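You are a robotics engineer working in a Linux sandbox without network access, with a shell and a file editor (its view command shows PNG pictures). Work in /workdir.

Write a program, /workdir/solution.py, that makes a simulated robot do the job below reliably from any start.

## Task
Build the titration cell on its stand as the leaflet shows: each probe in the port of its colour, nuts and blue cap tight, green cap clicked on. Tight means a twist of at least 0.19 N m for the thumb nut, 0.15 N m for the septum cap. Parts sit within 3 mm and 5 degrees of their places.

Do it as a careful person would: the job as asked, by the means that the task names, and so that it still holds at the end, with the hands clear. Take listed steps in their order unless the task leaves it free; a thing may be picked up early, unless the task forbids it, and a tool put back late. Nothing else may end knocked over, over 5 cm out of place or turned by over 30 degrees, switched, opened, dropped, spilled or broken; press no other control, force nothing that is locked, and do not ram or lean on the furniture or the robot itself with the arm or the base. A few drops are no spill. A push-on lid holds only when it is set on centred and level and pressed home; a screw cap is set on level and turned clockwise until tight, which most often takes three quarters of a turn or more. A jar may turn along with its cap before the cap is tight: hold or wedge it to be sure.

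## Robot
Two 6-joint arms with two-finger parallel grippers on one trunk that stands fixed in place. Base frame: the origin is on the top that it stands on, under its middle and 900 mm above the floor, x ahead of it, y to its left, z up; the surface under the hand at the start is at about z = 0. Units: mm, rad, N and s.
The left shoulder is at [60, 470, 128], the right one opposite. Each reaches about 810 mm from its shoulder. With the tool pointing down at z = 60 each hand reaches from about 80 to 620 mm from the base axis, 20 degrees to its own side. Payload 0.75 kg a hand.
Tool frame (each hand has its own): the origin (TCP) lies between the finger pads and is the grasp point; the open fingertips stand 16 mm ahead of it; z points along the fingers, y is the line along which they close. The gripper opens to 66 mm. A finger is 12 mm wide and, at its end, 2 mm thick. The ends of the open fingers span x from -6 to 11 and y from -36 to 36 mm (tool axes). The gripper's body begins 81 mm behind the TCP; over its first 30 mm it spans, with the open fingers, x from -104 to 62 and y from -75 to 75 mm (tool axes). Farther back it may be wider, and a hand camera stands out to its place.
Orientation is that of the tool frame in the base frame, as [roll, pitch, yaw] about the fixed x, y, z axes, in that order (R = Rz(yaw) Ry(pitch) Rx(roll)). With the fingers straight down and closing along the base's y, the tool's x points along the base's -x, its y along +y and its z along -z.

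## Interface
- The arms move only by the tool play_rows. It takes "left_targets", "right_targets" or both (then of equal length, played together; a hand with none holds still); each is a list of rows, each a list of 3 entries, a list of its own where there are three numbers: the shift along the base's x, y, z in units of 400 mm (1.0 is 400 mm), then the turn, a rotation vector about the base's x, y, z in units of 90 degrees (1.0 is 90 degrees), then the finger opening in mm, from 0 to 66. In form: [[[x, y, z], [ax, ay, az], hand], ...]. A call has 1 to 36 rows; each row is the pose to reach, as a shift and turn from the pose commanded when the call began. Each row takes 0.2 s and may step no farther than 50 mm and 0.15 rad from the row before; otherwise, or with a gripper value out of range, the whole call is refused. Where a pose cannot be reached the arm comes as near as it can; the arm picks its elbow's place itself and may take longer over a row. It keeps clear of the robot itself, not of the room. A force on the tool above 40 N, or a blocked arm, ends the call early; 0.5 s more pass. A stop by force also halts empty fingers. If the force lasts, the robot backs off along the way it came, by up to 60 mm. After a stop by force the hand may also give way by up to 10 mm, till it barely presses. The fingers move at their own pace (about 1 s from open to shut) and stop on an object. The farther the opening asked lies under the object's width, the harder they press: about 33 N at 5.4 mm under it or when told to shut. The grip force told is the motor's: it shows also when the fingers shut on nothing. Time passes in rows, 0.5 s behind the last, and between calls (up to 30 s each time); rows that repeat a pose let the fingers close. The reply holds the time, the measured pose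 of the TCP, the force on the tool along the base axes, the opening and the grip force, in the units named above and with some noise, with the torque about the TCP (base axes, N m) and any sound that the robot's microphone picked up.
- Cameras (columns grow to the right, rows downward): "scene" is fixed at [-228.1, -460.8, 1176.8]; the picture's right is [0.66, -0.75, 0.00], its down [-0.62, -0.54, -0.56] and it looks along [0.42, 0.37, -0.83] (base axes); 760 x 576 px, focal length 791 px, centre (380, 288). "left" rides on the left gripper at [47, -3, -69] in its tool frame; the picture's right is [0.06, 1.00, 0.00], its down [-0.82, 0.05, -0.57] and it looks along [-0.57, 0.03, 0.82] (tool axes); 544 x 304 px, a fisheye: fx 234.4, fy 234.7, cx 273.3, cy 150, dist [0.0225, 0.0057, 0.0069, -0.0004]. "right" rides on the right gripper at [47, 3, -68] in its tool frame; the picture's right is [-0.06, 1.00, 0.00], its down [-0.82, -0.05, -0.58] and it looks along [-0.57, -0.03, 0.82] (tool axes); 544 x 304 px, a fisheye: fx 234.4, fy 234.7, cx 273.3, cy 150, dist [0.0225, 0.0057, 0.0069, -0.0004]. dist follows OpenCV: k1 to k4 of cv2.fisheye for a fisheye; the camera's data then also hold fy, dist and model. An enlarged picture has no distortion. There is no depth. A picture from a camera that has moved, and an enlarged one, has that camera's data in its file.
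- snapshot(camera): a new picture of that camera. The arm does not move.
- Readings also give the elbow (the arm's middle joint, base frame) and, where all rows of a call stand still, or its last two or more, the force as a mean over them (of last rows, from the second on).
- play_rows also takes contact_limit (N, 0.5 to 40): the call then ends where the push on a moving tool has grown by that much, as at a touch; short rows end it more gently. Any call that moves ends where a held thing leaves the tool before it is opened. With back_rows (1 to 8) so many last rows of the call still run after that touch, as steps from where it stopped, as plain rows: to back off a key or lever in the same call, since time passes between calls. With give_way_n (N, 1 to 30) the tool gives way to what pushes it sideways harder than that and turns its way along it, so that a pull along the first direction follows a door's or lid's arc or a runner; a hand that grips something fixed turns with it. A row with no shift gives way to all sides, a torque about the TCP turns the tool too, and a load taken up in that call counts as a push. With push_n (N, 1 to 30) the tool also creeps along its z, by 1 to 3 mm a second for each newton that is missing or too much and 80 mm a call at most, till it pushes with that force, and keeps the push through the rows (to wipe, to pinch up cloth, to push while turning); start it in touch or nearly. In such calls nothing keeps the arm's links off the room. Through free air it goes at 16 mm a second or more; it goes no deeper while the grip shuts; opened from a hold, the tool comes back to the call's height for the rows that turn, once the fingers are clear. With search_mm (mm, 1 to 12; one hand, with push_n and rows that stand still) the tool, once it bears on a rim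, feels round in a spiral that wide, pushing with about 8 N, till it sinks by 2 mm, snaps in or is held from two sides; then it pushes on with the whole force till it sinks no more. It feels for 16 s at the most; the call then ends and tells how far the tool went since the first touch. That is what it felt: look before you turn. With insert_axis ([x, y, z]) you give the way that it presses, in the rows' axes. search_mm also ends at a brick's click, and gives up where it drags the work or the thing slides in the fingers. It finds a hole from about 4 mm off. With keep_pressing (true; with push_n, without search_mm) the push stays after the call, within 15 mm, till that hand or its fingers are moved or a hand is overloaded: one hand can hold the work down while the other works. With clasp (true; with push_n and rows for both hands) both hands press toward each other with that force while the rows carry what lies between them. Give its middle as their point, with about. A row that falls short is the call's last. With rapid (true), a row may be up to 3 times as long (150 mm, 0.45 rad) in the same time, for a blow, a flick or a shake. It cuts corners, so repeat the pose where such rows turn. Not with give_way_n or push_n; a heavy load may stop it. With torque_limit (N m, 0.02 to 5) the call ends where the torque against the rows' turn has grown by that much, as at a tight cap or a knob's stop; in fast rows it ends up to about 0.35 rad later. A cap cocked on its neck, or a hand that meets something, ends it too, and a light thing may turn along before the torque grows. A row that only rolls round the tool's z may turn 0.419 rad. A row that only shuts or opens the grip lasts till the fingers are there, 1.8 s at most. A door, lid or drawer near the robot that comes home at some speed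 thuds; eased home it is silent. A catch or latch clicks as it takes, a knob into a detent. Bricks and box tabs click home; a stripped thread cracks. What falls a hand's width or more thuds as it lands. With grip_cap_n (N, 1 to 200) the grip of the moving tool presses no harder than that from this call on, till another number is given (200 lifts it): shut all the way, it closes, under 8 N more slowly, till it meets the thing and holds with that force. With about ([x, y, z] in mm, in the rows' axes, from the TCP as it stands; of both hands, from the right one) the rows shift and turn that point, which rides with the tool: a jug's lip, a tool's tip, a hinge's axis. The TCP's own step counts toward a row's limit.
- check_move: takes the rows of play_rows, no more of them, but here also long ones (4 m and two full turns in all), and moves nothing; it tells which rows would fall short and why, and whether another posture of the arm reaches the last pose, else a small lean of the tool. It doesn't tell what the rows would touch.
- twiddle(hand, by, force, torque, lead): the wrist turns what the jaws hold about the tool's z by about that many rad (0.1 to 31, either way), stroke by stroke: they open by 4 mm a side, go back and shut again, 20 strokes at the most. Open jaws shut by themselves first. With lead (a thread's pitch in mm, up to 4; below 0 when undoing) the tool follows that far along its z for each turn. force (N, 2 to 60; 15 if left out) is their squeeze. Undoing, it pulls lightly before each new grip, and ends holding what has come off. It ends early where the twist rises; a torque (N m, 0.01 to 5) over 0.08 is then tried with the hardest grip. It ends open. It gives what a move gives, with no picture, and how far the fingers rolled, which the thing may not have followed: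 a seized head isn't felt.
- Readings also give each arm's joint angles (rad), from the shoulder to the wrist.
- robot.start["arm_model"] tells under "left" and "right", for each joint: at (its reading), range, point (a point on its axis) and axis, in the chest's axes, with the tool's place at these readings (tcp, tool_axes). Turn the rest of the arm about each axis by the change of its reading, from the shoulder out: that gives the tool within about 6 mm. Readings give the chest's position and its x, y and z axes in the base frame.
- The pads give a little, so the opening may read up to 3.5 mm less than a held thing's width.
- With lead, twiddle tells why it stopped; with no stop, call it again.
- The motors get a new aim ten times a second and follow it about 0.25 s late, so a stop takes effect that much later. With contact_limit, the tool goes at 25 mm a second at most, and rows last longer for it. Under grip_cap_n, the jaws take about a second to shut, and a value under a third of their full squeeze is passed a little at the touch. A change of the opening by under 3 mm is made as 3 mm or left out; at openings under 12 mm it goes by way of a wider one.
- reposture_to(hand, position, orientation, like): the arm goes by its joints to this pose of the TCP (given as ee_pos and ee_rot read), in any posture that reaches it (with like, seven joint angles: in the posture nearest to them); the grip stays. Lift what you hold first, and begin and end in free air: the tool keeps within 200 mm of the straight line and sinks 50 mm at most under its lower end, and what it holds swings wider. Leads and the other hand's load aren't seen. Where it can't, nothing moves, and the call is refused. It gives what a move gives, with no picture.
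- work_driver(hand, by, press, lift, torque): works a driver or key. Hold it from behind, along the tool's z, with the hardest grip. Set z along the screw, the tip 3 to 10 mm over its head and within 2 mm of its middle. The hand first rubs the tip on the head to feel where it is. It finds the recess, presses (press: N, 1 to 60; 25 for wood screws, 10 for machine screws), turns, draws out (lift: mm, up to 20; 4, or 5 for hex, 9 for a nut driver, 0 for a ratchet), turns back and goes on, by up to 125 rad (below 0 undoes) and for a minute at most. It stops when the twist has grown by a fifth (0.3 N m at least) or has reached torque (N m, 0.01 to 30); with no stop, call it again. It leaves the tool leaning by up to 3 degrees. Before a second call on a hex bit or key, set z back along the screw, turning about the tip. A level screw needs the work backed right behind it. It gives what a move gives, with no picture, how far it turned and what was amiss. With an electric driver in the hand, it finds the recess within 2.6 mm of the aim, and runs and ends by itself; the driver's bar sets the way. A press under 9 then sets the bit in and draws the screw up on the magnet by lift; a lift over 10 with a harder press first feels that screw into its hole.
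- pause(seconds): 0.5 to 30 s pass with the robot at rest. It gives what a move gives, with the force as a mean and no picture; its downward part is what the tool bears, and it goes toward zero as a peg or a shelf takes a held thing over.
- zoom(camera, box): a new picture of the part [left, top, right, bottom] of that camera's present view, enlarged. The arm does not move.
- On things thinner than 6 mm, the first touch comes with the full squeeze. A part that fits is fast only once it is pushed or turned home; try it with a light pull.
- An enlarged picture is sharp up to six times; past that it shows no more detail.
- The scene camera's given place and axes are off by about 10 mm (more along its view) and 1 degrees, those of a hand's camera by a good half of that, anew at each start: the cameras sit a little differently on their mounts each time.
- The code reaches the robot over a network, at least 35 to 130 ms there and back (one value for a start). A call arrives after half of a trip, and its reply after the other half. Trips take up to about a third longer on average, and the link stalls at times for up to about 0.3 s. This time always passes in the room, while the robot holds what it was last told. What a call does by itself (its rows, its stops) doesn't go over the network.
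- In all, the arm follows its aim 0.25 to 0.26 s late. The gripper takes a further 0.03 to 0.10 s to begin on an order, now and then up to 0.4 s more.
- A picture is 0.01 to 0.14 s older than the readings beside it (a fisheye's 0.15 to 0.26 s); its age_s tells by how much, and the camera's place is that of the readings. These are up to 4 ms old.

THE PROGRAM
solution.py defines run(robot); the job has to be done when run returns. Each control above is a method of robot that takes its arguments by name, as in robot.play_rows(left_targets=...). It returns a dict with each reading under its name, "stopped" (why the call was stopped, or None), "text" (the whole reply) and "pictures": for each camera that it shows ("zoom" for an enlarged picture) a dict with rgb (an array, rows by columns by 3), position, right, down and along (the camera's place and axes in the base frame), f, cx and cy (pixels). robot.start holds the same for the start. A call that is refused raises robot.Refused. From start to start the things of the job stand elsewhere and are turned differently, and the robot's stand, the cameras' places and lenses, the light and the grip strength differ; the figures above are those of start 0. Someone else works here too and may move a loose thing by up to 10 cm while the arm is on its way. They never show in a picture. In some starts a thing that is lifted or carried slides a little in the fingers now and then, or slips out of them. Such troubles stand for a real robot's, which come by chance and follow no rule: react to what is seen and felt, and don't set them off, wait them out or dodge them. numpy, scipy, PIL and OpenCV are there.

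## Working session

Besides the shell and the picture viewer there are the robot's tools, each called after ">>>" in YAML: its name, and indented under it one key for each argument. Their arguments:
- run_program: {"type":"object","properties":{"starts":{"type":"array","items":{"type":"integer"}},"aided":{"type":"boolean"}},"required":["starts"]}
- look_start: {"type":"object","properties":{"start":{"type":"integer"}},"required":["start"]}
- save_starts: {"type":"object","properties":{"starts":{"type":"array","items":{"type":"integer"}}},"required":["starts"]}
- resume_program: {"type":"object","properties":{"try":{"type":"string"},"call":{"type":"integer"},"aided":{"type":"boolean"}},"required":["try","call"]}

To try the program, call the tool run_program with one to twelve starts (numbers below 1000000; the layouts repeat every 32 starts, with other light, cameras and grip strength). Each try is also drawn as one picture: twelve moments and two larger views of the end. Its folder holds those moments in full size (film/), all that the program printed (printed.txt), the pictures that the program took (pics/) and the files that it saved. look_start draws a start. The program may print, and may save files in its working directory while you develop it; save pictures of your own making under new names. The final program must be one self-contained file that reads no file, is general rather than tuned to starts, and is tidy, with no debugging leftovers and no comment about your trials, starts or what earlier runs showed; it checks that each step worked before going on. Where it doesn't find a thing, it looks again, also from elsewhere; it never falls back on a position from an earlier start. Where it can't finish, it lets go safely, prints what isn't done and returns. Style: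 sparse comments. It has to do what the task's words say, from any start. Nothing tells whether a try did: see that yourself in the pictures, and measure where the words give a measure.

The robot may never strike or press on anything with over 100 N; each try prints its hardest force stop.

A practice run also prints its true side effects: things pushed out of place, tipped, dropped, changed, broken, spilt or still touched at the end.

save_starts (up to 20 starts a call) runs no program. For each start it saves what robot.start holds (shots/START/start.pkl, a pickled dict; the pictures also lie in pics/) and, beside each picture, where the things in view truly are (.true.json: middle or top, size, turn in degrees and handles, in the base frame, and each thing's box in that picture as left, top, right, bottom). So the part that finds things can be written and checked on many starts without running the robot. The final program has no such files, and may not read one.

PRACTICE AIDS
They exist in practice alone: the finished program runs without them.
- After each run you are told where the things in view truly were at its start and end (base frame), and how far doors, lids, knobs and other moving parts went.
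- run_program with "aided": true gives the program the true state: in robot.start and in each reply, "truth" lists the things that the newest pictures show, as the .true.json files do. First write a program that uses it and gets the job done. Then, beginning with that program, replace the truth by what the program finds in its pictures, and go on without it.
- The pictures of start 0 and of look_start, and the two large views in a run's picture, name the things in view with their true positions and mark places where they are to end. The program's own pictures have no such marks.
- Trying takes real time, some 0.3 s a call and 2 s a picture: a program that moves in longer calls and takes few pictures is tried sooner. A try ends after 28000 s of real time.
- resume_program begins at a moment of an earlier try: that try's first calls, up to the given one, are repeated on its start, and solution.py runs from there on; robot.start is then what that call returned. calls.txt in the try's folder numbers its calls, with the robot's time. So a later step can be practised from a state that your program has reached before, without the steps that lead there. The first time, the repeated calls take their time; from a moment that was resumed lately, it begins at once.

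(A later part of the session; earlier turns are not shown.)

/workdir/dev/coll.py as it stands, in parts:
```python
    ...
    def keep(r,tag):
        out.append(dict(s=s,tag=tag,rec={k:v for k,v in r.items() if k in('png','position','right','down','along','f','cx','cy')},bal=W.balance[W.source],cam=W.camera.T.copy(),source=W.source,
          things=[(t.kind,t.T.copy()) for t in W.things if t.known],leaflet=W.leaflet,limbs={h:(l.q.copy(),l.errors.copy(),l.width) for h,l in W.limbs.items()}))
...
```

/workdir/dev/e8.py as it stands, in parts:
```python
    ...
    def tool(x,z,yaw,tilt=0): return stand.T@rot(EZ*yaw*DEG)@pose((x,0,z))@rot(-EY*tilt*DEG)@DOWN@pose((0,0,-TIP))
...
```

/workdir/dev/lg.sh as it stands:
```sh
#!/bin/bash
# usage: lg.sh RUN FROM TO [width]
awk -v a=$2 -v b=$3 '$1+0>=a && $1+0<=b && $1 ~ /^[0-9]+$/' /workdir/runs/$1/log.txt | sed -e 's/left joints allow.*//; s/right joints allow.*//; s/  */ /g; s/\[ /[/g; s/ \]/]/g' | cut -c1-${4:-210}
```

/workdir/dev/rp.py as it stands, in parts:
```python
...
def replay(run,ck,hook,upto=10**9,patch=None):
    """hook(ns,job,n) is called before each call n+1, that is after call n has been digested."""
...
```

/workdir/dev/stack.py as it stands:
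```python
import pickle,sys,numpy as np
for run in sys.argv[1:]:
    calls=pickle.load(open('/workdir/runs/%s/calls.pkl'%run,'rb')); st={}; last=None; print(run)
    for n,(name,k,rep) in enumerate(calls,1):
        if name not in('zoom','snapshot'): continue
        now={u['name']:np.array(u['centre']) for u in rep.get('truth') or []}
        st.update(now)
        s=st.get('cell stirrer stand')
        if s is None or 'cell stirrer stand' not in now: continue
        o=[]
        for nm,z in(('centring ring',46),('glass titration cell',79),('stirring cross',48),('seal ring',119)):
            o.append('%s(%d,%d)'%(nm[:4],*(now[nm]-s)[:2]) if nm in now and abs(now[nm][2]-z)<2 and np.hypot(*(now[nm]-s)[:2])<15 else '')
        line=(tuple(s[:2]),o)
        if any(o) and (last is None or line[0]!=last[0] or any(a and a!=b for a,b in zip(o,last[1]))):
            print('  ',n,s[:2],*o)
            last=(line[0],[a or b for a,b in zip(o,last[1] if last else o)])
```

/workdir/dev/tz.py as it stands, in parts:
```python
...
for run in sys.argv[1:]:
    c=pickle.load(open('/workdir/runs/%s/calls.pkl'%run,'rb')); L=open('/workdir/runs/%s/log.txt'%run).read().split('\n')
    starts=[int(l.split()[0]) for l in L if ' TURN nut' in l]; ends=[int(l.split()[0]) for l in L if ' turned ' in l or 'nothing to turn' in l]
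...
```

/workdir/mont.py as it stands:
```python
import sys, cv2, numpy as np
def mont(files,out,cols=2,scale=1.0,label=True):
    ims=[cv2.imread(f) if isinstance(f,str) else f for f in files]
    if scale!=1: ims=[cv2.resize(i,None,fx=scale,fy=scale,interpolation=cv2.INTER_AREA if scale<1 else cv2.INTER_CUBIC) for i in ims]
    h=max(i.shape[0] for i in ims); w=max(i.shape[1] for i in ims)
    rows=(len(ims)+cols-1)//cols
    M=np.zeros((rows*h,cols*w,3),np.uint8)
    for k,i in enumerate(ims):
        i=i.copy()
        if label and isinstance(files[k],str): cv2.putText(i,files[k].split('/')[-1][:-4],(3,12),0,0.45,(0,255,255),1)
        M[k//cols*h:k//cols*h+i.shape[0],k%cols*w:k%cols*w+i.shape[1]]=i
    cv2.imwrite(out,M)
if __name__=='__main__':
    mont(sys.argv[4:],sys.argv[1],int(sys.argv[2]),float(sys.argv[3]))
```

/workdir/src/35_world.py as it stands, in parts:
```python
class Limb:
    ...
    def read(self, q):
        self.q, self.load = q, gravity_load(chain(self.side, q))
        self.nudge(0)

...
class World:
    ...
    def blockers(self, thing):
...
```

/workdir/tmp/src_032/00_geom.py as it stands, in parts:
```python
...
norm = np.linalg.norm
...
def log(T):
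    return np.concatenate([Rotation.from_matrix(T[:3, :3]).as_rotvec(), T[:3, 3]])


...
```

View /workdir/tmp/m.png

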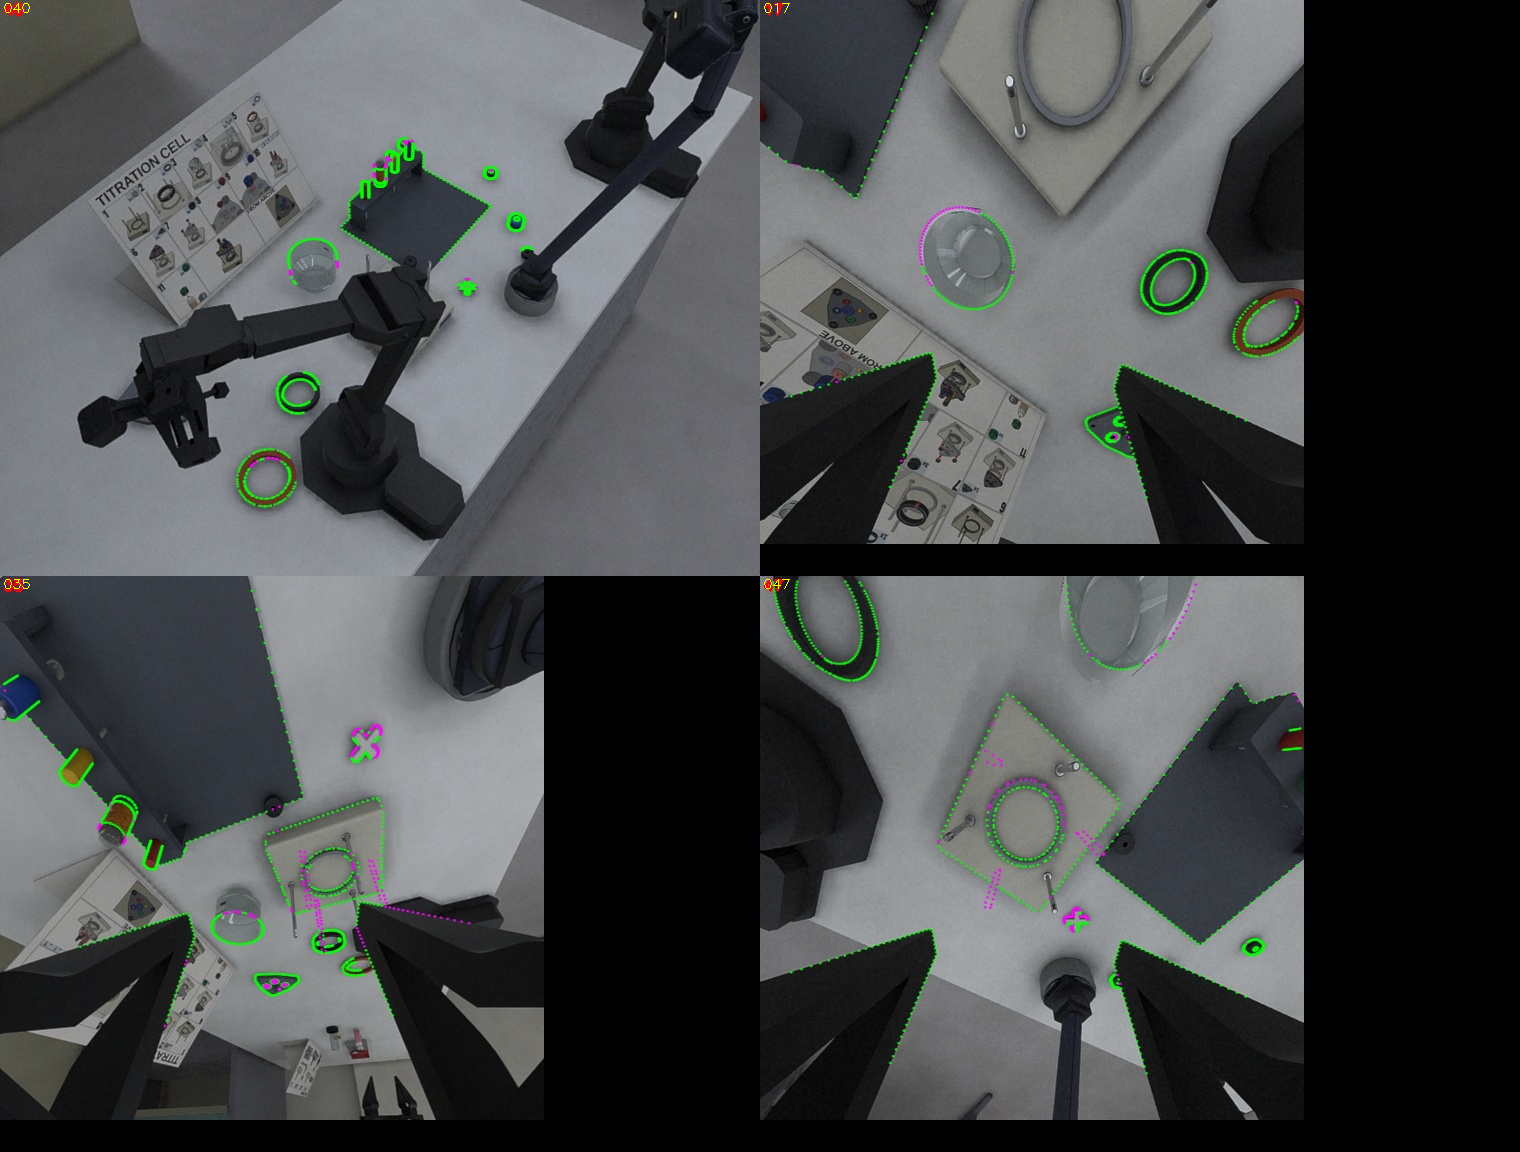

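```bash
cd /workdir; python dev/stack.py 033_start10 033_start5 033_start15 033_start18 033_start1 033_start6 033_start7 033_start9 033_start12 033_start13 033_start36 | cut -c1-120 | awk '/^033/{print; n=0; next} {print}' | head -190
```

```text
033_start10
   78 [278. -88.] cent(1,0)   
   102 [278. -88.] cent(0,0)   
   143 [278. -88.] cent(-1,1) glas(-2,1)  
   171 [278. -88.] cent(0,-1) glas(1,-2) stir(1,-4) 
   197 [278. -88.] cent(0,-1) glas(1,-1) stir(1,-3) seal(1,0)
   226 [278. -88.] cent(1,-1) glas(1,-1) stir(1,-3) seal(1,-1)
   253 [278. -88.] cent(1,-1) glas(1,-1) stir(2,-3) seal(1,-1)
   289 [279. -88.] cent(0,-1) glas(0,-2) stir(1,-4) seal(1,-1)
   345 [277. -89.] cent(1,-1) glas(1,-2) stir(2,-4) seal(1,-1)
   367 [277. -89.] cent(1,-1) glas(1,-2) stir(1,-4) seal(1,-1)
   437 [277. -89.] cent(1,-2) glas(1,-2) stir(2,-4) seal(1,-2)
   494 [277. -90.] cent(1,-1) glas(1,-1) stir(2,-3) seal(1,-1)
   535 [277. -89.] cent(1,-1) glas(1,-2) stir(2,-4) seal(1,-2)
033_start5
   64 [293. 146.] cent(-1,-1)   
   96 [293. 146.] cent(0,1) glas(0,0)  
   153 [293. 146.] cent(-1,0) glas(-2,-1) stir(-2,-1) 
   178 [293. 146.] cent(-1,0) glas(-1,0) stir(-2,0) seal(-1,0)
   201 [293. 146.] cent(-1,0) glas(-1,-1) stir(-2,0) seal(-1,0)
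   251 [293. 146.] cent(-1,0) glas(-1,0) stir(-2,0) seal(-1,0)
   287 [293. 147.] cent(-1,0) glas(0,0) stir(-1,0) seal(0,0)
   322 [292. 147.] cent(-1,-1) glas(0,-1) stir(-1,-1) seal(0,0)
   426 [291. 147.] cent(0,0) glas(0,-1) stir(0,0) seal(0,0)
   470 [291. 147.] cent(0,0) glas(0,-1) stir(0,-1) seal(0,0)
   544 [278. 157.] cent(0,0) glas(0,-1) stir(-1,-3) seal(0,0)
033_start15
   179 [ 477. -274.] cent(0,-1)   
   205 [ 477. -274.] cent(0,0) glas(1,1)  
   256 [ 477. -274.] cent(1,-1) glas(1,-2) stir(3,-2) 
   261 [ 477. -274.] cent(1,-1) glas(2,-1) stir(3,-1) 
   268 [ 477. -274.] cent(1,-1) glas(1,-2)  
   284 [ 477. -274.] cent(0,0) glas(0,1) stir(-2,-1) 
   293 [ 477. -274.] cent(0,0) glas(-1,1)  
   309 [ 477. -274.] cent(0,-1) glas(1,-2) stir(2,-2) 
   333 [ 477. -274.] cent(0,-1) glas(-1,-2) stir(1,-2) seal(-2,-3)
   436 [ 477. -276.] cent(0,-1) glas(-1,-2) stir(1,-2) seal(-2,-2)
   517 [ 477. -275.] cent(0,-1) glas(0,-1) stir(2,-1) seal(-1,-1)
   618 [ 477. -275.] cent(0,-1) glas(0,-1) stir(2,-1) seal(-2,-2)
   648 [ 477. -275.] cent(0,-1) glas(0,-1) stir(2,-1) seal(-1,-2)
033_start18
   63 [220. 151.] cent(0,0)   
   88 [220. 151.] cent(0,-1) glas(0,-2)  
   142 [220. 151.] cent(1,-1) glas(1,-1) stir(0,1) 
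   151 [220. 151.] cent(1,-1) glas(1,0)  
   165 [220. 151.] cent(-1,0) glas(-1,0) stir(-3,1) 
   189 [220. 151.] cent(1,0) glas(2,1) stir(1,2) 
   235 [220. 151.] cent(1,0) glas(1,-1) stir(0,1) 
   247 [220. 151.] cent(1,0) glas(1,-1) stir(0,0) 
   318 [220. 151.] cent(1,-1) glas(0,-1) stir(-1,0) 
   379 [220. 151.] cent(1,-1) glas(0,-1) stir(-1,0) seal(0,-2)
   463 [217. 149.] cent(1,0) glas(0,-1) stir(-1,1) seal(0,-1)
   486 [217. 149.] cent(0,0) glas(0,-1) stir(-1,0) seal(-1,-2)
   544 [217. 149.] cent(1,0) glas(0,-1) stir(-1,0) seal(0,-2)
   560 [217. 149.] cent(0,0) glas(0,-1) stir(-1,0) seal(0,-2)
033_start1
   67 [271. 177.] cent(0,-1)   
   91 [271. 177.] cent(0,0) glas(0,1)  
   144 [271. 177.] cent(0,-1) glas(0,-2) stir(0,-2) 
   168 [271. 177.] cent(0,-1) glas(0,-2) stir(0,-2) seal(-1,-1)
   221 [271. 177.] cent(0,-1) glas(0,-2) stir(0,-1) seal(-1,-1)
   257 [271. 177.] cent(0,0) glas(0,-1) stir(1,-1) seal(-1,0)
   349 [271. 177.] cent(0,0) glas(0,-1) stir(0,-1) seal(-1,0)
   386 [271. 177.] cent(0,-1) glas(0,-2) stir(0,-1) seal(-1,0)
   407 [271. 177.] cent(0,-1) glas(0,-2) stir(0,-1) seal(-1,-1)
   574 [271. 177.] cent(0,-1) glas(0,-2) stir(1,-1) seal(-1,-1)
   652 [271. 177.] cent(0,-1) glas(0,-2) stir(0,-1) seal(-1,-1)
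   691 [271. 177.] cent(0,-1) glas(0,-2) stir(1,-1) seal(-1,-1)
033_start6
   64 [305. 150.] cent(1,-1)   
   96 [305. 150.] cent(0,-1) glas(-1,-2)  
   150 [305. 150.] cent(0,-1) glas(1,-1) stir(0,0) 
   174 [305. 150.] cent(0,-1) glas(0,0) stir(0,1) seal(0,1)
   256 [305. 151.] cent(0,-1) glas(1,0) stir(1,1) seal(1,2)
   309 [305. 151.] cent(0,0) glas(1,0) stir(1,1) seal(1,2)
   332 [305. 151.] cent(0,0) glas(1,0) stir(0,1) seal(0,2)
   368 [305. 151.] cent(0,0) glas(0,0) stir(-1,0) seal(0,1)
   419 [305. 151.] cent(0,0) glas(0,0) stir(-1,0) seal(1,1)
   457 [305. 151.] cent(0,0) glas(0,0) stir(0,0) seal(1,1)
   612 [305. 151.] cent(0,0) glas(0,0) stir(-1,0) seal(1,1)
033_start7
   110 [240.  28.] cent(1,1)   
   140 [240.  28.] cent(0,1) glas(0,0)  
   186 [240.  28.] cent(1,0) glas(2,0) stir(2,-2) 
   212 [240.  28.] cent(1,0) glas(1,0) stir(2,-1) seal(0,1)
   236 [240.  28.] cent(1,0) glas(1,0) stir(2,-1) seal(1,1)
   331 [240.  28.] cent(1,0) glas(1,0) stir(2,-2) seal(1,1)
   367 [241.  28.] cent(0,0) glas(1,0) stir(1,-1) 
   387 [241.  28.] cent(0,0) glas(1,0) stir(1,-1) seal(0,1)
   438 [241.  28.] cent(0,0) glas(0,0) stir(1,-1) 
   460 [241.  28.] cent(0,0) glas(0,0) stir(1,-2) 
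033_start9
   65 [333. 141.] cent(-1,0)   
   89 [333. 141.] cent(1,-1) glas(2,-1)  
   137 [333. 141.] cent(0,-1) glas(1,-2) stir(1,-2) 
   160 [333. 141.] cent(0,-1) glas(1,0) stir(1,0) seal(0,1)
   254 [334. 142.] cent(0,-1) glas(0,0) stir(1,0) seal(0,1)
   315 [333. 142.] cent(1,-1) glas(1,0) stir(2,1) seal(1,1)
   383 [333. 142.] cent(0,-1) glas(1,0) stir(1,1) seal(0,1)
   404 [333. 142.] cent(0,-1) glas(1,0) stir(1,1) seal(0,0)
   429 [333. 142.] cent(0,-1) glas(1,0) stir(1,0) seal(0,1)
   551 [333. 142.] cent(1,-1) glas(1,0) stir(1,0) seal(0,1)
033_start12
   66 [279.  44.] cent(1,0)   
   95 [279.  44.] cent(1,1) glas(2,2)  
   118 [279.  44.] cent(1,-1) glas(1,-2) stir(1,0) 
   141 [279.  44.] cent(1,-1) glas(1,-1) stir(1,0) seal(1,0)
   234 [280.  45.] cent(0,-1) glas(0,-2) stir(1,0) seal(0,-1)
   265 [279.  45.] cent(1,-2) glas(1,-2) stir(1,0) seal(1,-1)
   302 [279.  45.] cent(0,-1) glas(1,-2) stir(1,0) seal(1,-1)
   330 [279.  44.] cent(0,-1) glas(1,-1) stir(1,1) seal(1,0)
   366 [280.  43.] cent(0,-1) glas(1,-1) stir(1,1) seal(1,0)
   388 [280.  43.] cent(0,-1) glas(0,-1) stir(1,1) seal(0,-1)
   413 [280.  43.] cent(0,-1) glas(1,-1) stir(1,0) seal(1,-1)
   455 [280.  43.] cent(0,-1) glas(1,-1) stir(1,1) seal(1,0)
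   481 [280.  43.] cent(0,-1) glas(1,-1) stir(1,1) seal(1,-1)
   507 [280.  43.] cent(0,-1) glas(1,-1) stir(1,1) seal(1,0)
   544 [280.  43.] cent(0,-1) glas(1,-1) stir(1,0) seal(1,-1)
033_start13
   65 [255. 203.] cent(0,0)   
   91 [255. 203.] cent(-1,1) glas(-1,2)  
   136 [255. 203.] cent(1,0) glas(1,-1) stir(2,0) 
   159 [255. 203.] cent(1,1) glas(2,1) stir(3,2) seal(1,2)
   207 [255. 204.] cent(1,0) glas(2,0)  seal(1,1)
   244 [255. 204.] cent(1,0) glas(2,0) stir(2,1) seal(1,1)
   359 [255. 205.] cent(1,0) glas(2,0) stir(2,1) seal(1,1)
033_start36
   157 [ 437. -253.] cent(0,0)   
   183 [ 437. -253.] cent(0,0) glas(1,-1)  
   239 [ 437. -253.] cent(0,-1) glas(1,-2) stir(0,-3) 
   267 [ 437. -253.] cent(0,0) glas(1,-1) stir(1,-1) 
   290 [ 437. -253.] cent(0,0) glas(0,-2) stir(1,-1) seal(0,-2)
   312 [ 437. -253.] cent(0,0) glas(1,-1) stir(1,-1) seal(0,-2)
   334 [ 437. -253.] cent(0,-1) glas(0,-2) stir(1,-1) seal(0,-2)
   370 [ 437. -254.] cent(0,0) glas(0,-2) stir(0,-1) seal(0,-2)
   449 [ 437. -254.] cent(0,-1) glas(0,-2) stir(0,-1) seal(0,-2)
   529 [ 436. -254.] cent(1,0) glas(1,-2) stir(1,-1) seal(0,-2)
   554 [ 436. -254.] cent(0,0) glas(1,-1) stir(1,-1) seal(0,-1)
   584 [ 436. -254.] cent(0,0) glas(0,-1) stir(1,-1) seal(0,-1)
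   609 [ 436. -254.] cent(0,0) glas(0,-2) stir(1,-1) seal(0,-2)
```

```bash
cd /workdir; dev/lg.sh 033_start10 144 175 230; dev/lg.sh 033_start15 238 312 200 | grep -v '^[0-9]* #' | grep -E 'cross|ended|PICK|PLACE|seated' | head -50
```

```text
144 # s f2359 rack94/0 blue96/1 gree100/0 nut79/0 nut100/0!(11) stan58/3 cros89/0
144 glass true [276. -87. 79.] tilt0 z[38.0, 120.0] est-true [-0.8 -2.8 0.2] | stand e [-2.8 -1.8 1.1]
144 ended [(False, True), (False, False)] [0. 0. 77.43 0. 0. 0.]
144 STEP cross real 434 cpu 18
144 PICK cross right slope 13 [154. -128. 5.]
145 . play l 26 t268 p [423.7 550. 313.8] F [6.8 2. 3.3] Mz -0.02 q-0.12 w 11.00 0.00 
146 . play l 21 t273 p [175. 680.3 314.3] F [1.5 1.7 1.] Mz 0.03 q0.01 w 11.00 0.10 
147 . play r 24 t278 p [345.5 -529.3 278.4] F [-3.2 0.9 -2.7] Mz -0.01 q-0.93 w 22.10 0.20 
148 . play r 20 t283 p [320.1 -266.5 233.] F [-1.9 -1.4 0.8] Mz -0.03 q-1.85 w 22.10 0.10 
149 . play r 26 t288 p [143.4 -127.9 141.8] F [0. 0. 2.8] Mz -0.01 q-2.57 w 22.10 0.00 
150 # r f487 fing100/1 blue97/0 cros94/5
150 cross true [158. -129. 6.] tilt0 z[0.0, 12.0] est-true [-4.3 0.6 -0.5] | stand e [-2.8 -1.8 1.1]
151 . play r 10 t291 p [142. -130.1 34.3] F [0.6 -0.4 2.6] Mz 0.05 q-2.60 w 22.10 0.10 
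152 # r f487 fing100/0 cros84/2
152 cross true [158. -129. 6.] tilt0 z[0.0, 12.0] est-true [-4.2 0.7 -0.5] | stand e [-2.7 -1.7 1.1]
153 . play r 4 t292 p [142.4 -128.5 20.3] F [0.3 0.6 1.7] Mz 0.05 q-2.61 w 22.10 0.00 
154 . play r 1 t293 p [141.7 -128.7 19.3] F [-0.5 -2. 3.4] Mz 0.02 q-2.62 w 8.80 32.90 
154 PLACE cross [275.42 -89.68 42.57]
155 . play r 11 t296 p [142.9 -128.1 137.7] F [-0.8 1.4 -2.5] Mz -0.04 q-2.57 w 8.80 33.20 
156 # s f639 rack91/0 drai100/0 seal99/0 dryi77/1 blue100/0 nut94/0 nut96/0 nut95/0 sept100/0 stan51/0
156 cross true [157. -128. 125.] tilt0 z[118.0, 131.0] est-true [-2.7 0.1 -1.1] inhand [-0. -0.1 -0.3 0.8 -1. 0.1] | stand e [-2.7 -1.7 1.1]
157 . play r 20 t301 p [216.5 -81.9 190.5] F [-1.8 -5.2 -2.5] Mz 0.01 q-0.90 w 8.80 33.00 
158 . play r 17 t305 p [279.6 -78.4 188.2] F [-2.6 -4.5 -1.7] Mz 0.00 q0.80 w 8.80 32.80 
159 . play r 7 t307 p [293.3 -78.1 188.5] F [-4. -5.7 -1.9] Mz 0.03 q1.16 w 8.80 33.20 
160 # r f438 stan84/1!(10) glas76/1
160 cross true [280. -88. 170.] tilt0 z[164.0, 176.0] est-true [-2.8 -0.4 -0.4] inhand [-0.1 -0.1 -0.3 0.8 -1. 0.] | stand e [-2.7 -1.7 1.1]
161 . play r 6 t309 p [291. -79. 151.7] F [0.3 1.4 2.3] Mz -0.04 q1.19 w 8.80 32.60 
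162 # r f438 stan100/1!(5) glas40/1!(33)
162 cross true [278. -89. 133.] tilt0 z[127.0, 140.0] est-true [-3.1 -0.7 0.] inhand [-0.1 -0.1 -0.3 0.8 -1. 0.] | stand e [-2.7 -1.7 1.1]
163 . play r 12 t312 p [290.5 -78.3 76.2] F [0.1 0.6 2.1] Mz -0.08 q1.25 w 8.80 33.40 
164 # s f3017 stan68/2
164 cross true [279. -90. 58.] tilt0 z[52.0, 64.0] est-true [-3.7 -0.2 -0.2] inhand [-0.1 -0.1 -0.3 0.8 -1. 0.] | stand e [-2.7 -1.7 1.1]
165 # r f219
165 cross true [279. -90. 58.] tilt0 z[52.0, 64.0] est-true [-3.3 0.1 -0.3] inhand [-0.1 -0.1 -0.3 0.8 -1. 0.] | stand e [-2.7 -1.7 1.1]
166 . play r 3 t313 p [290.4 -78. 70.1] F [0.1 0.9 2.] Mz -0.05 q1.26 w 8.80 33.20 
167 . play r 4 t314 p [290. -78.2 65.9] F [-0.9 -0.9 5.4] Mz -0.07 q1.26 w 8.80 32.60 
167 seated -0.78
168 . play r 2 t315 p [289.3 -78.7 65.9] F [-2. -3. -1.7] Mz 0.04 q1.25 w 8.80 32.90 
169 . play r 1 t316 p [289.9 -78.8 66.3] F [0.1 -2.8 -0.9] Mz 0.04 q1.25 w 13.90 0.10 
170 . play r 13 t319 p [292. -80.7 187.1] F [0.2 1.7 -2.5] Mz 0.04 q1.17 w 13.90 0.00 
171 # r f563 fing91/1 stan93/3!(14) glas57/6 cros82/2
171 cross true [279. -92. 48.] tilt0 z[42.0, 54.0] est-true [-3.4 1.1 -0.3] | stand e [-2.7 -1.7 1.1]
172 # s f3681 stan63/1
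172 cross true [279. -92. 48.] tilt0 z[42.0, 54.0] est-true [-3.4 1.1 -0.3] | stand e [-2.7 -1.7 1.1]
172 ended [(True, False), (False, False)] [-0.08 -0.15 -91.41 1.3 0.26 -0.63]
172 STEP seal ring real 520 cpu 19
172 PICK seal ring left slope 24 [175. 322. 6.]
173 . play r 36 t328 p [197. -686.2 312.5] F [2.8 -2.9 1.7] Mz -0.02 q-0.02 w 13.90 0.00 
174 . play r 7 t330 p [183.4 -688.1 314.] F [3. -3.1 1.9] Mz 0.00 q-0.06 w 13.90 0.10 
175 . play l 21 t334 p [271.1 556.8 218.7] F [0.3 -0.1 1.5] Mz 0.01 q-1.07 w 26.80 0.10 
240 PLACE cross [478.9 -276.54 42.69]
242 cross true [342. -30. 123.] tilt0 z[117.0, 129.0] est-true [2. -3.7 0.4] inhand [-0.2 -0.1 -0.2 0.2 -1.3 -0.2] | stand e [1.6 -2.9 1.2]
244 cross true [477. -273. 166.] tilt3 z[159.0, 174.0] est-true [1.6 -3.6 1.5] inhand [-0.2 -0.1 -0.2 0.2 -1.3 -0.2] | stand e [1.6 -2.9 1.2]
246 cross true [479. -274. 133.] tilt4 z[126.0, 140.0] est-true [1.4 -3.2 1.1] inhand [-0.2 -0.1 -0.2 0.2 -1.3 -0.2] | stand e [1.6 -2.9 1.2]
248 cross true [477. -274. 57.] tilt4 z[50.0, 64.0] est-true [1.1 -2.3 1.] inhand [-0.2 -0.1 -0.2 0.2 -1.3 -0.2] | stand e [1.6 -3. 1.2]
249 cross true [477. -274. 57.] tilt4 z[50.0, 64.0] est-true [1.5 -3.4 0.5] inhand [-0.2 -0.1 -0.2 0.2 -1.3 -0.2] | stand e [1.6 -3. 1.2]
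252 seated 0.35
256 cross true [480. -276. 48.] tilt0 z[42.0, 54.0] est-true [2.3 -2.3 0.3] | stand e [1.6 -3. 1.2]
257 cross true [480. -276. 48.] tilt0 z[42.0, 54.0] est-true [2.3 -2.3 0.3] | stand e [1.6 -3. 1.2]
257 ended [(True, False), (False, False)] [-0.3 0.2 89.18 -1.24 2.87 -0.21]
257 PICK cross right slope 13 [482. -278. 48.]
259 cross true [480. -276. 48.] tilt0 z[42.0, 54.0] est-true [2.4 -2.4 0.1] | stand e [1.6 -3. 1.2]
261 cross true [480. -275. 48.] tilt1 z[42.0, 55.0] est-true [2.4 -3.5 -0.4] | stand e [1.6 -3. 1.2]
266 PLACE cross [479.31 -277.54 42.73]
268 cross true [480. -276. 168.] tilt2 z[161.0, 175.0] est-true [2.3 -4.4 -1.6] inhand [-0.3 -0.1 -0.1 0.7 -1.1 0.2] | stand e [1.6 -3. 1.2]
271 cross true [477. -281. 169.] tilt2 z[162.0, 175.0] est-true [3.5 -0.6 -2.] inhand [-0.3 -0.2 -0. 0.8 -1. 0.2] | stand e [1.5 -3. 1.2]
273 cross true [477. -278. 136.] tilt1 z[130.0, 143.0] est-true [2.9 -0.7 -1.4] inhand [-0.3 -0.2 -0. 0.8 -1. 0.2] | stand e [1.5 -3. 1.2]
275 cross true [476. -277. 60.] tilt2 z[53.0, 67.0] est-true [2.8 -1. -1.9] inhand [-0.3 -0.2 -0. 0.8 -1. 0.2] | stand e [1.5 -3. 1.2]
276 cross true [476. -277. 60.] tilt2 z[53.0, 67.0] est-true [2.4 -0.7 -1.9] inhand [-0.3 -0.2 -0. 0.8 -1. 0.2] | stand e [1.5 -3. 1.2]
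280 seated -1.29
284 cross true [475. -275. 48.] tilt0 z[42.0, 54.0] est-true [2. -3.8 0.1] | stand e [1.5 -3. 1.2]
285 cross true [475. -275. 48.] tilt0 z[42.0, 54.0] est-true [2. -3.8 0.2] | stand e [1.5 -3. 1.3]
285 ended [(True, False), (False, False)] [-0.25 -0.04 -147.74 2.84 -0.06 -0.35]
285 PICK cross right slope 13 [477. -279. 48.]
287 cross true [475. -275. 48.] tilt0 z[42.0, 54.0] est-true [2.1 -3.8 0.1] | stand e [1.5 -3. 1.3]
289 cross true [475. -275. 48.] tilt0 z[42.0, 54.0] est-true [2.2 -3.7 0.1] | stand e [1.5 -3. 1.3]
291 PLACE cross [478.84 -276.54 42.75]
293 cross true [475. -275. 166.] tilt0 z[160.0, 172.0] est-true [2.2 -4.8 0.1] inhand [-0.2 0. 0.1 -0.5 -0.1 -0.2] | stand e [1.5 -3. 1.3]
296 cross true [477. -274. 169.] tilt0 z[163.0, 175.0] est-true [2.3 -3.1 0.8] inhand [-0.2 0.1 0.1 -0.5 -0.1 -0.2] | stand e [1.5 -3. 1.3]
298 cross true [477. -274. 134.] tilt1 z[128.0, 140.0] est-true [2.2 -2.3 0.9] inhand [-0.2 0. 0.1 -0.5 -0.1 -0.3] | stand e [1.5 -3. 1.3]
300 cross true [477. -275. 56.] tilt0 z[50.0, 63.0] est-true [1.5 -0.6 1.1] inhand [-0.2 0. 0.1 -0.5 -0.1 -0.3] | stand e [1.4 -3.1 1.3]
301 cross true [477. -275. 56.] tilt0 z[50.0, 62.0] est-true [1.8 -1.9 0.9] inhand [-0.2 0. 0.1 -0.5 -0.1 -0.3] | stand e [1.4 -3.1 1.3]
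305 seated 0.11
309 cross true [479. -276. 48.] tilt0 z[42.0, 54.0] est-true [2.5 -2.7 0.3] | stand e [1.5 -3. 1.3]
310 cross true [479. -276. 48.] tilt0 z[42.0, 54.0] est-true [2.5 -2.6 0.3] | stand e [1.5 -3.1 1.3]
310 ended [(True, False), (False, False)] [-0.19 -0.14 89.48 -0.79 2.64 -0.25]
310 PICK seal ring right slope 12 [680. -444. 6.]
```

```bash
cd /workdir; python mont.py tmp/m.png 3 0.95 runs/033_start10/ov/{162,165,171}.jpg runs/033_start15/ov/{249,256,259}.jpg
```

```text
(no output)
```

View /workdir/tmp/m.png

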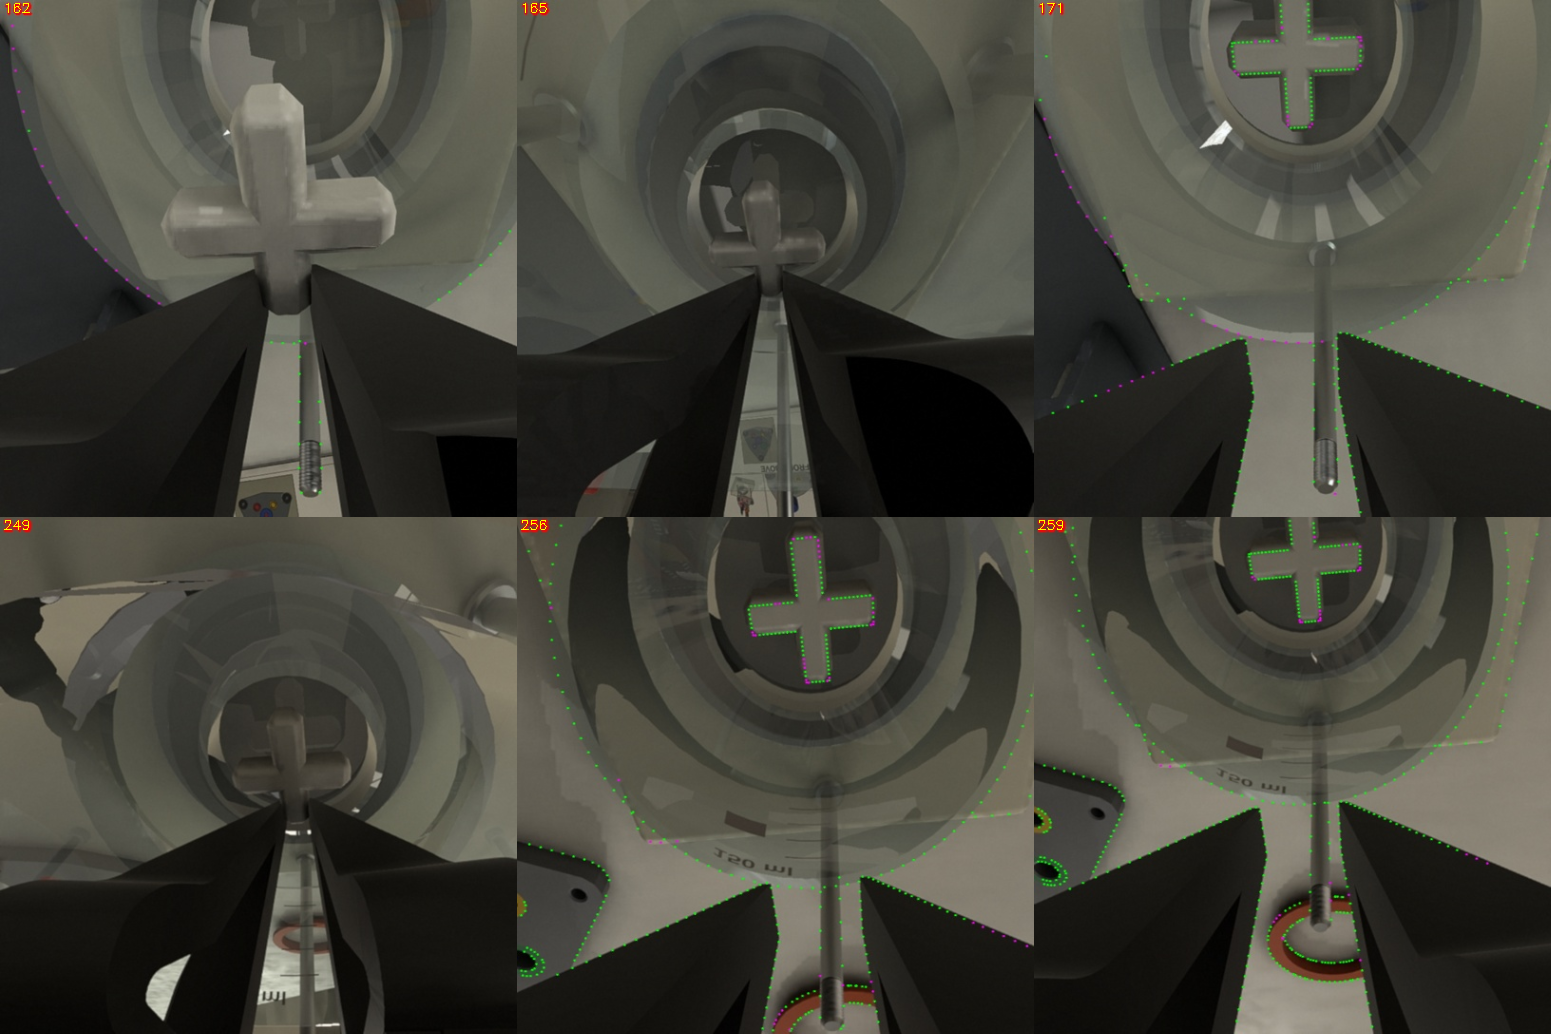

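```bash
cd /workdir/dev; cat > fl.py <<'E'
import sys,re,numpy as np,glob
from rp import *
def span(run):
    L=open('/workdir/runs/%s/log.txt'%run).read().split('\n')
    a=[int(l.split()[0]) for l in L if 'STEP cross' in l][0]; b=[int(l.split()[0]) for l in L if 'STEP seal' in l][0]
    return a,b
for run in sys.argv[1:]:
    a,b=span(run); seen=set()
    def hook(ns,J,n):
        W=J.world
        if W.picture is None or id(W.picture) in seen or W.source=='scene': return
        seen.add(id(W.picture)); hook.keep.append(W.picture)
        g=W['glass']
        if np.linalg.norm((W.limbs[W.source].tool.T-g.T)[:2,3])>40: return
        out=[]
        for r in (25,25.5,26,26.5,27,27.5,28):
            sh=ns['Shape']([ns['drum'](1,0,.1,.01)],[ns['rim'](r,4,ns['GREY'])])
            T=ns['inv'](W.camera.T)@g.T
            m=ns['Match'](W.picture,sh,T,np.diag(ns['spread'](.01,0,2,.01)**2),W.blockers(g))
            out.append('%d'%(m.score*100)+('(%.2f)'%np.median(m.miss[m.fits>.5]) if m.score>.1 else ''))
        print(run,n,'z%.0f'%W.limbs[W.source].tool.T[2,3],'shown%.2f'%m.shown,*out)
    hook.keep=[]
    replay(run,a,hook,b)
E
python fl.py 033_start10 033_start15 033_start1 033_start7 033_start13 2>&1 | tail -50
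```

```text
033_start10 160 z186 shown0.35 60(-0.00) 64(0.01) 64(0.00) 98(0.02) 97(0.00) 97(-0.05) 62(0.00)
033_start10 162 z149 shown0.44 60(0.01) 66(-0.00) 65(-0.01) 96(0.03) 95(-0.01) 61(-0.01) 63(0.03)
033_start10 165 z74 shown0.32 58(-0.01) 58(-0.03) 53(-0.02) 77(0.05) 91(-0.00) 76(-0.06) 53(0.00)
033_start10 171 z185 shown0.58 41(0.01) 47(-0.01) 60(0.02) 99(0.04) 99(-0.00) 81(-0.04) 56(-0.01)
033_start15 244 z184 shown0.51 44(0.04) 55(0.03) 62(-0.01) 85(0.03) 85(-0.01) 62(-0.00) 58(-0.03)
033_start15 246 z151 shown0.33 48(0.02) 51(0.01) 61(0.00) 90(0.03) 86(-0.02) 58(0.00) 47(-0.06)
033_start15 249 z74 shown0.26 44(0.03) 48(0.01) 42(0.01) 72(0.02) 77(-0.02) 31(-0.03) 52(-0.02)
033_start15 256 z184 shown0.70 36(-0.01) 41(0.02) 56(0.03) 84(0.02) 84(-0.01) 62(-0.04) 45(-0.01)
033_start15 259 z185 shown0.57 44(0.02) 50(0.02) 66(0.02) 82(0.02) 82(-0.01) 70(-0.03) 53(-0.02)
033_start15 261 z83 shown0.77 47(-0.00) 34(-0.04) 46(0.01) 50(0.02) 75(0.00) 33(-0.06) 40(-0.00)
033_start15 271 z183 shown0.48 42(0.01) 29(0.10) 42(0.08) 80(0.03) 80(-0.01) 53(-0.07) 45(0.00)
033_start15 273 z151 shown0.46 43(-0.01) 42(-0.00) 44(0.03) 72(0.04) 71(-0.02) 43(-0.05) 56(0.02)
033_start15 276 z74 shown0.26 50(-0.02) 42(-0.02) 38(-0.05) 68(0.02) 37(-0.02) 37(-0.06) 33(-0.00)
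033_start15 284 z182 shown0.74 34(0.01) 41(0.04) 55(0.04) 84(0.02) 81(-0.01) 60(-0.01) 46(-0.01)
033_start15 287 z185 shown0.61 41(0.02) 49(0.00) 58(0.02) 88(0.03) 86(-0.01) 72(-0.03) 57(0.00)
033_start15 289 z81 shown0.81 50(0.03) 46(-0.05) 55(0.02) 60(0.01) 64(0.00) 46(-0.03) 50(-0.04)
033_start15 296 z187 shown0.46 51(0.05) 56(0.03) 61(-0.01) 82(0.02) 84(-0.01) 60(0.02) 59(0.01)
033_start15 298 z152 shown0.36 50(0.04) 62(0.04) 62(-0.01) 88(0.03) 90(-0.00) 61(-0.01) 43(-0.04)
033_start15 301 z74 shown0.31 46(-0.00) 40(-0.01) 37(0.10) 80(0.03) 86(-0.03) 30(-0.01) 48(0.01)
033_start15 309 z186 shown0.67 36(0.00) 43(0.01) 53(0.01) 87(0.03) 85(-0.02) 65(-0.06) 48(-0.00)
033_start1 131 z184 shown0.33 36(0.00) 36(0.02) 30(-0.02) 40(0.09) 39(-0.02) 28(-0.03) 31(-0.01)
033_start1 133 z148 shown0.37 44(-0.00) 50(0.00) 67(0.04) 87(0.02) 87(-0.03) 62(0.00) 69(0.00)
033_start1 136 z73 shown0.74 62(0.02) 67(-0.02) 67(-0.00) 47(0.02) 65(0.01) 51(-0.01) 28(-0.00)
033_start1 144 z185 shown0.58 15(0.01) 13(0.01) 38(0.03) 56(0.03) 65(-0.01) 52(-0.05) 37(-0.00)
033_start7 174 z186 shown0.52 48(0.04) 60(0.03) 61(0.00) 100(0.04) 97(0.00) 82(-0.04) 60(-0.04)
033_start7 176 z147 shown0.55 56(0.01) 65(0.01) 60(-0.02) 91(0.04) 85(-0.00) 55(-0.00) 52(-0.03)
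033_start7 179 z75 shown0.43 49(-0.04) 39(-0.06) 57(0.01) 71(0.03) 82(-0.00) 61(-0.01) 55(-0.02)
033_start7 186 z187 shown0.69 46(-0.01) 52(0.04) 66(0.05) 94(0.04) 93(-0.01) 69(-0.01) 50(-0.01)
033_start13 125 z183 shown0.54 41(0.04) 41(0.03) 45(0.02) 45(0.00) 56(-0.01) 41(-0.00) 48(0.01)
033_start13 127 z150 shown0.44 50(0.02) 47(-0.01) 43(0.00) 53(-0.00) 53(-0.03) 46(-0.02) 59(-0.01)
033_start13 130 z73 shown0.35 40(0.01) 47(-0.02) 46(0.01) 64(0.06) 67(-0.01) 49(-0.01) 58(0.02)
033_start13 136 z183 shown0.77 39(0.00) 38(0.02) 47(-0.02) 62(0.02) 66(-0.02) 60(-0.01) 48(0.01)
```

```bash
cd /workdir; python mont.py tmp/m.png 4 0.7 runs/033_start1/ov/{131,133,136,144}.jpg runs/033_start13/ov/{125,127,130,136}.jpg $(for r in 033_start6 033_start9 033_start12 033_start18; do n=$(grep -A40 'PLACE cross' runs/$r/log.txt | grep -E '# (l|r)' | sed -n 3p | awk '{printf "%03d",$1}'); echo runs/$r/ov/$n.jpg; done)
```

```text
(no output)
```

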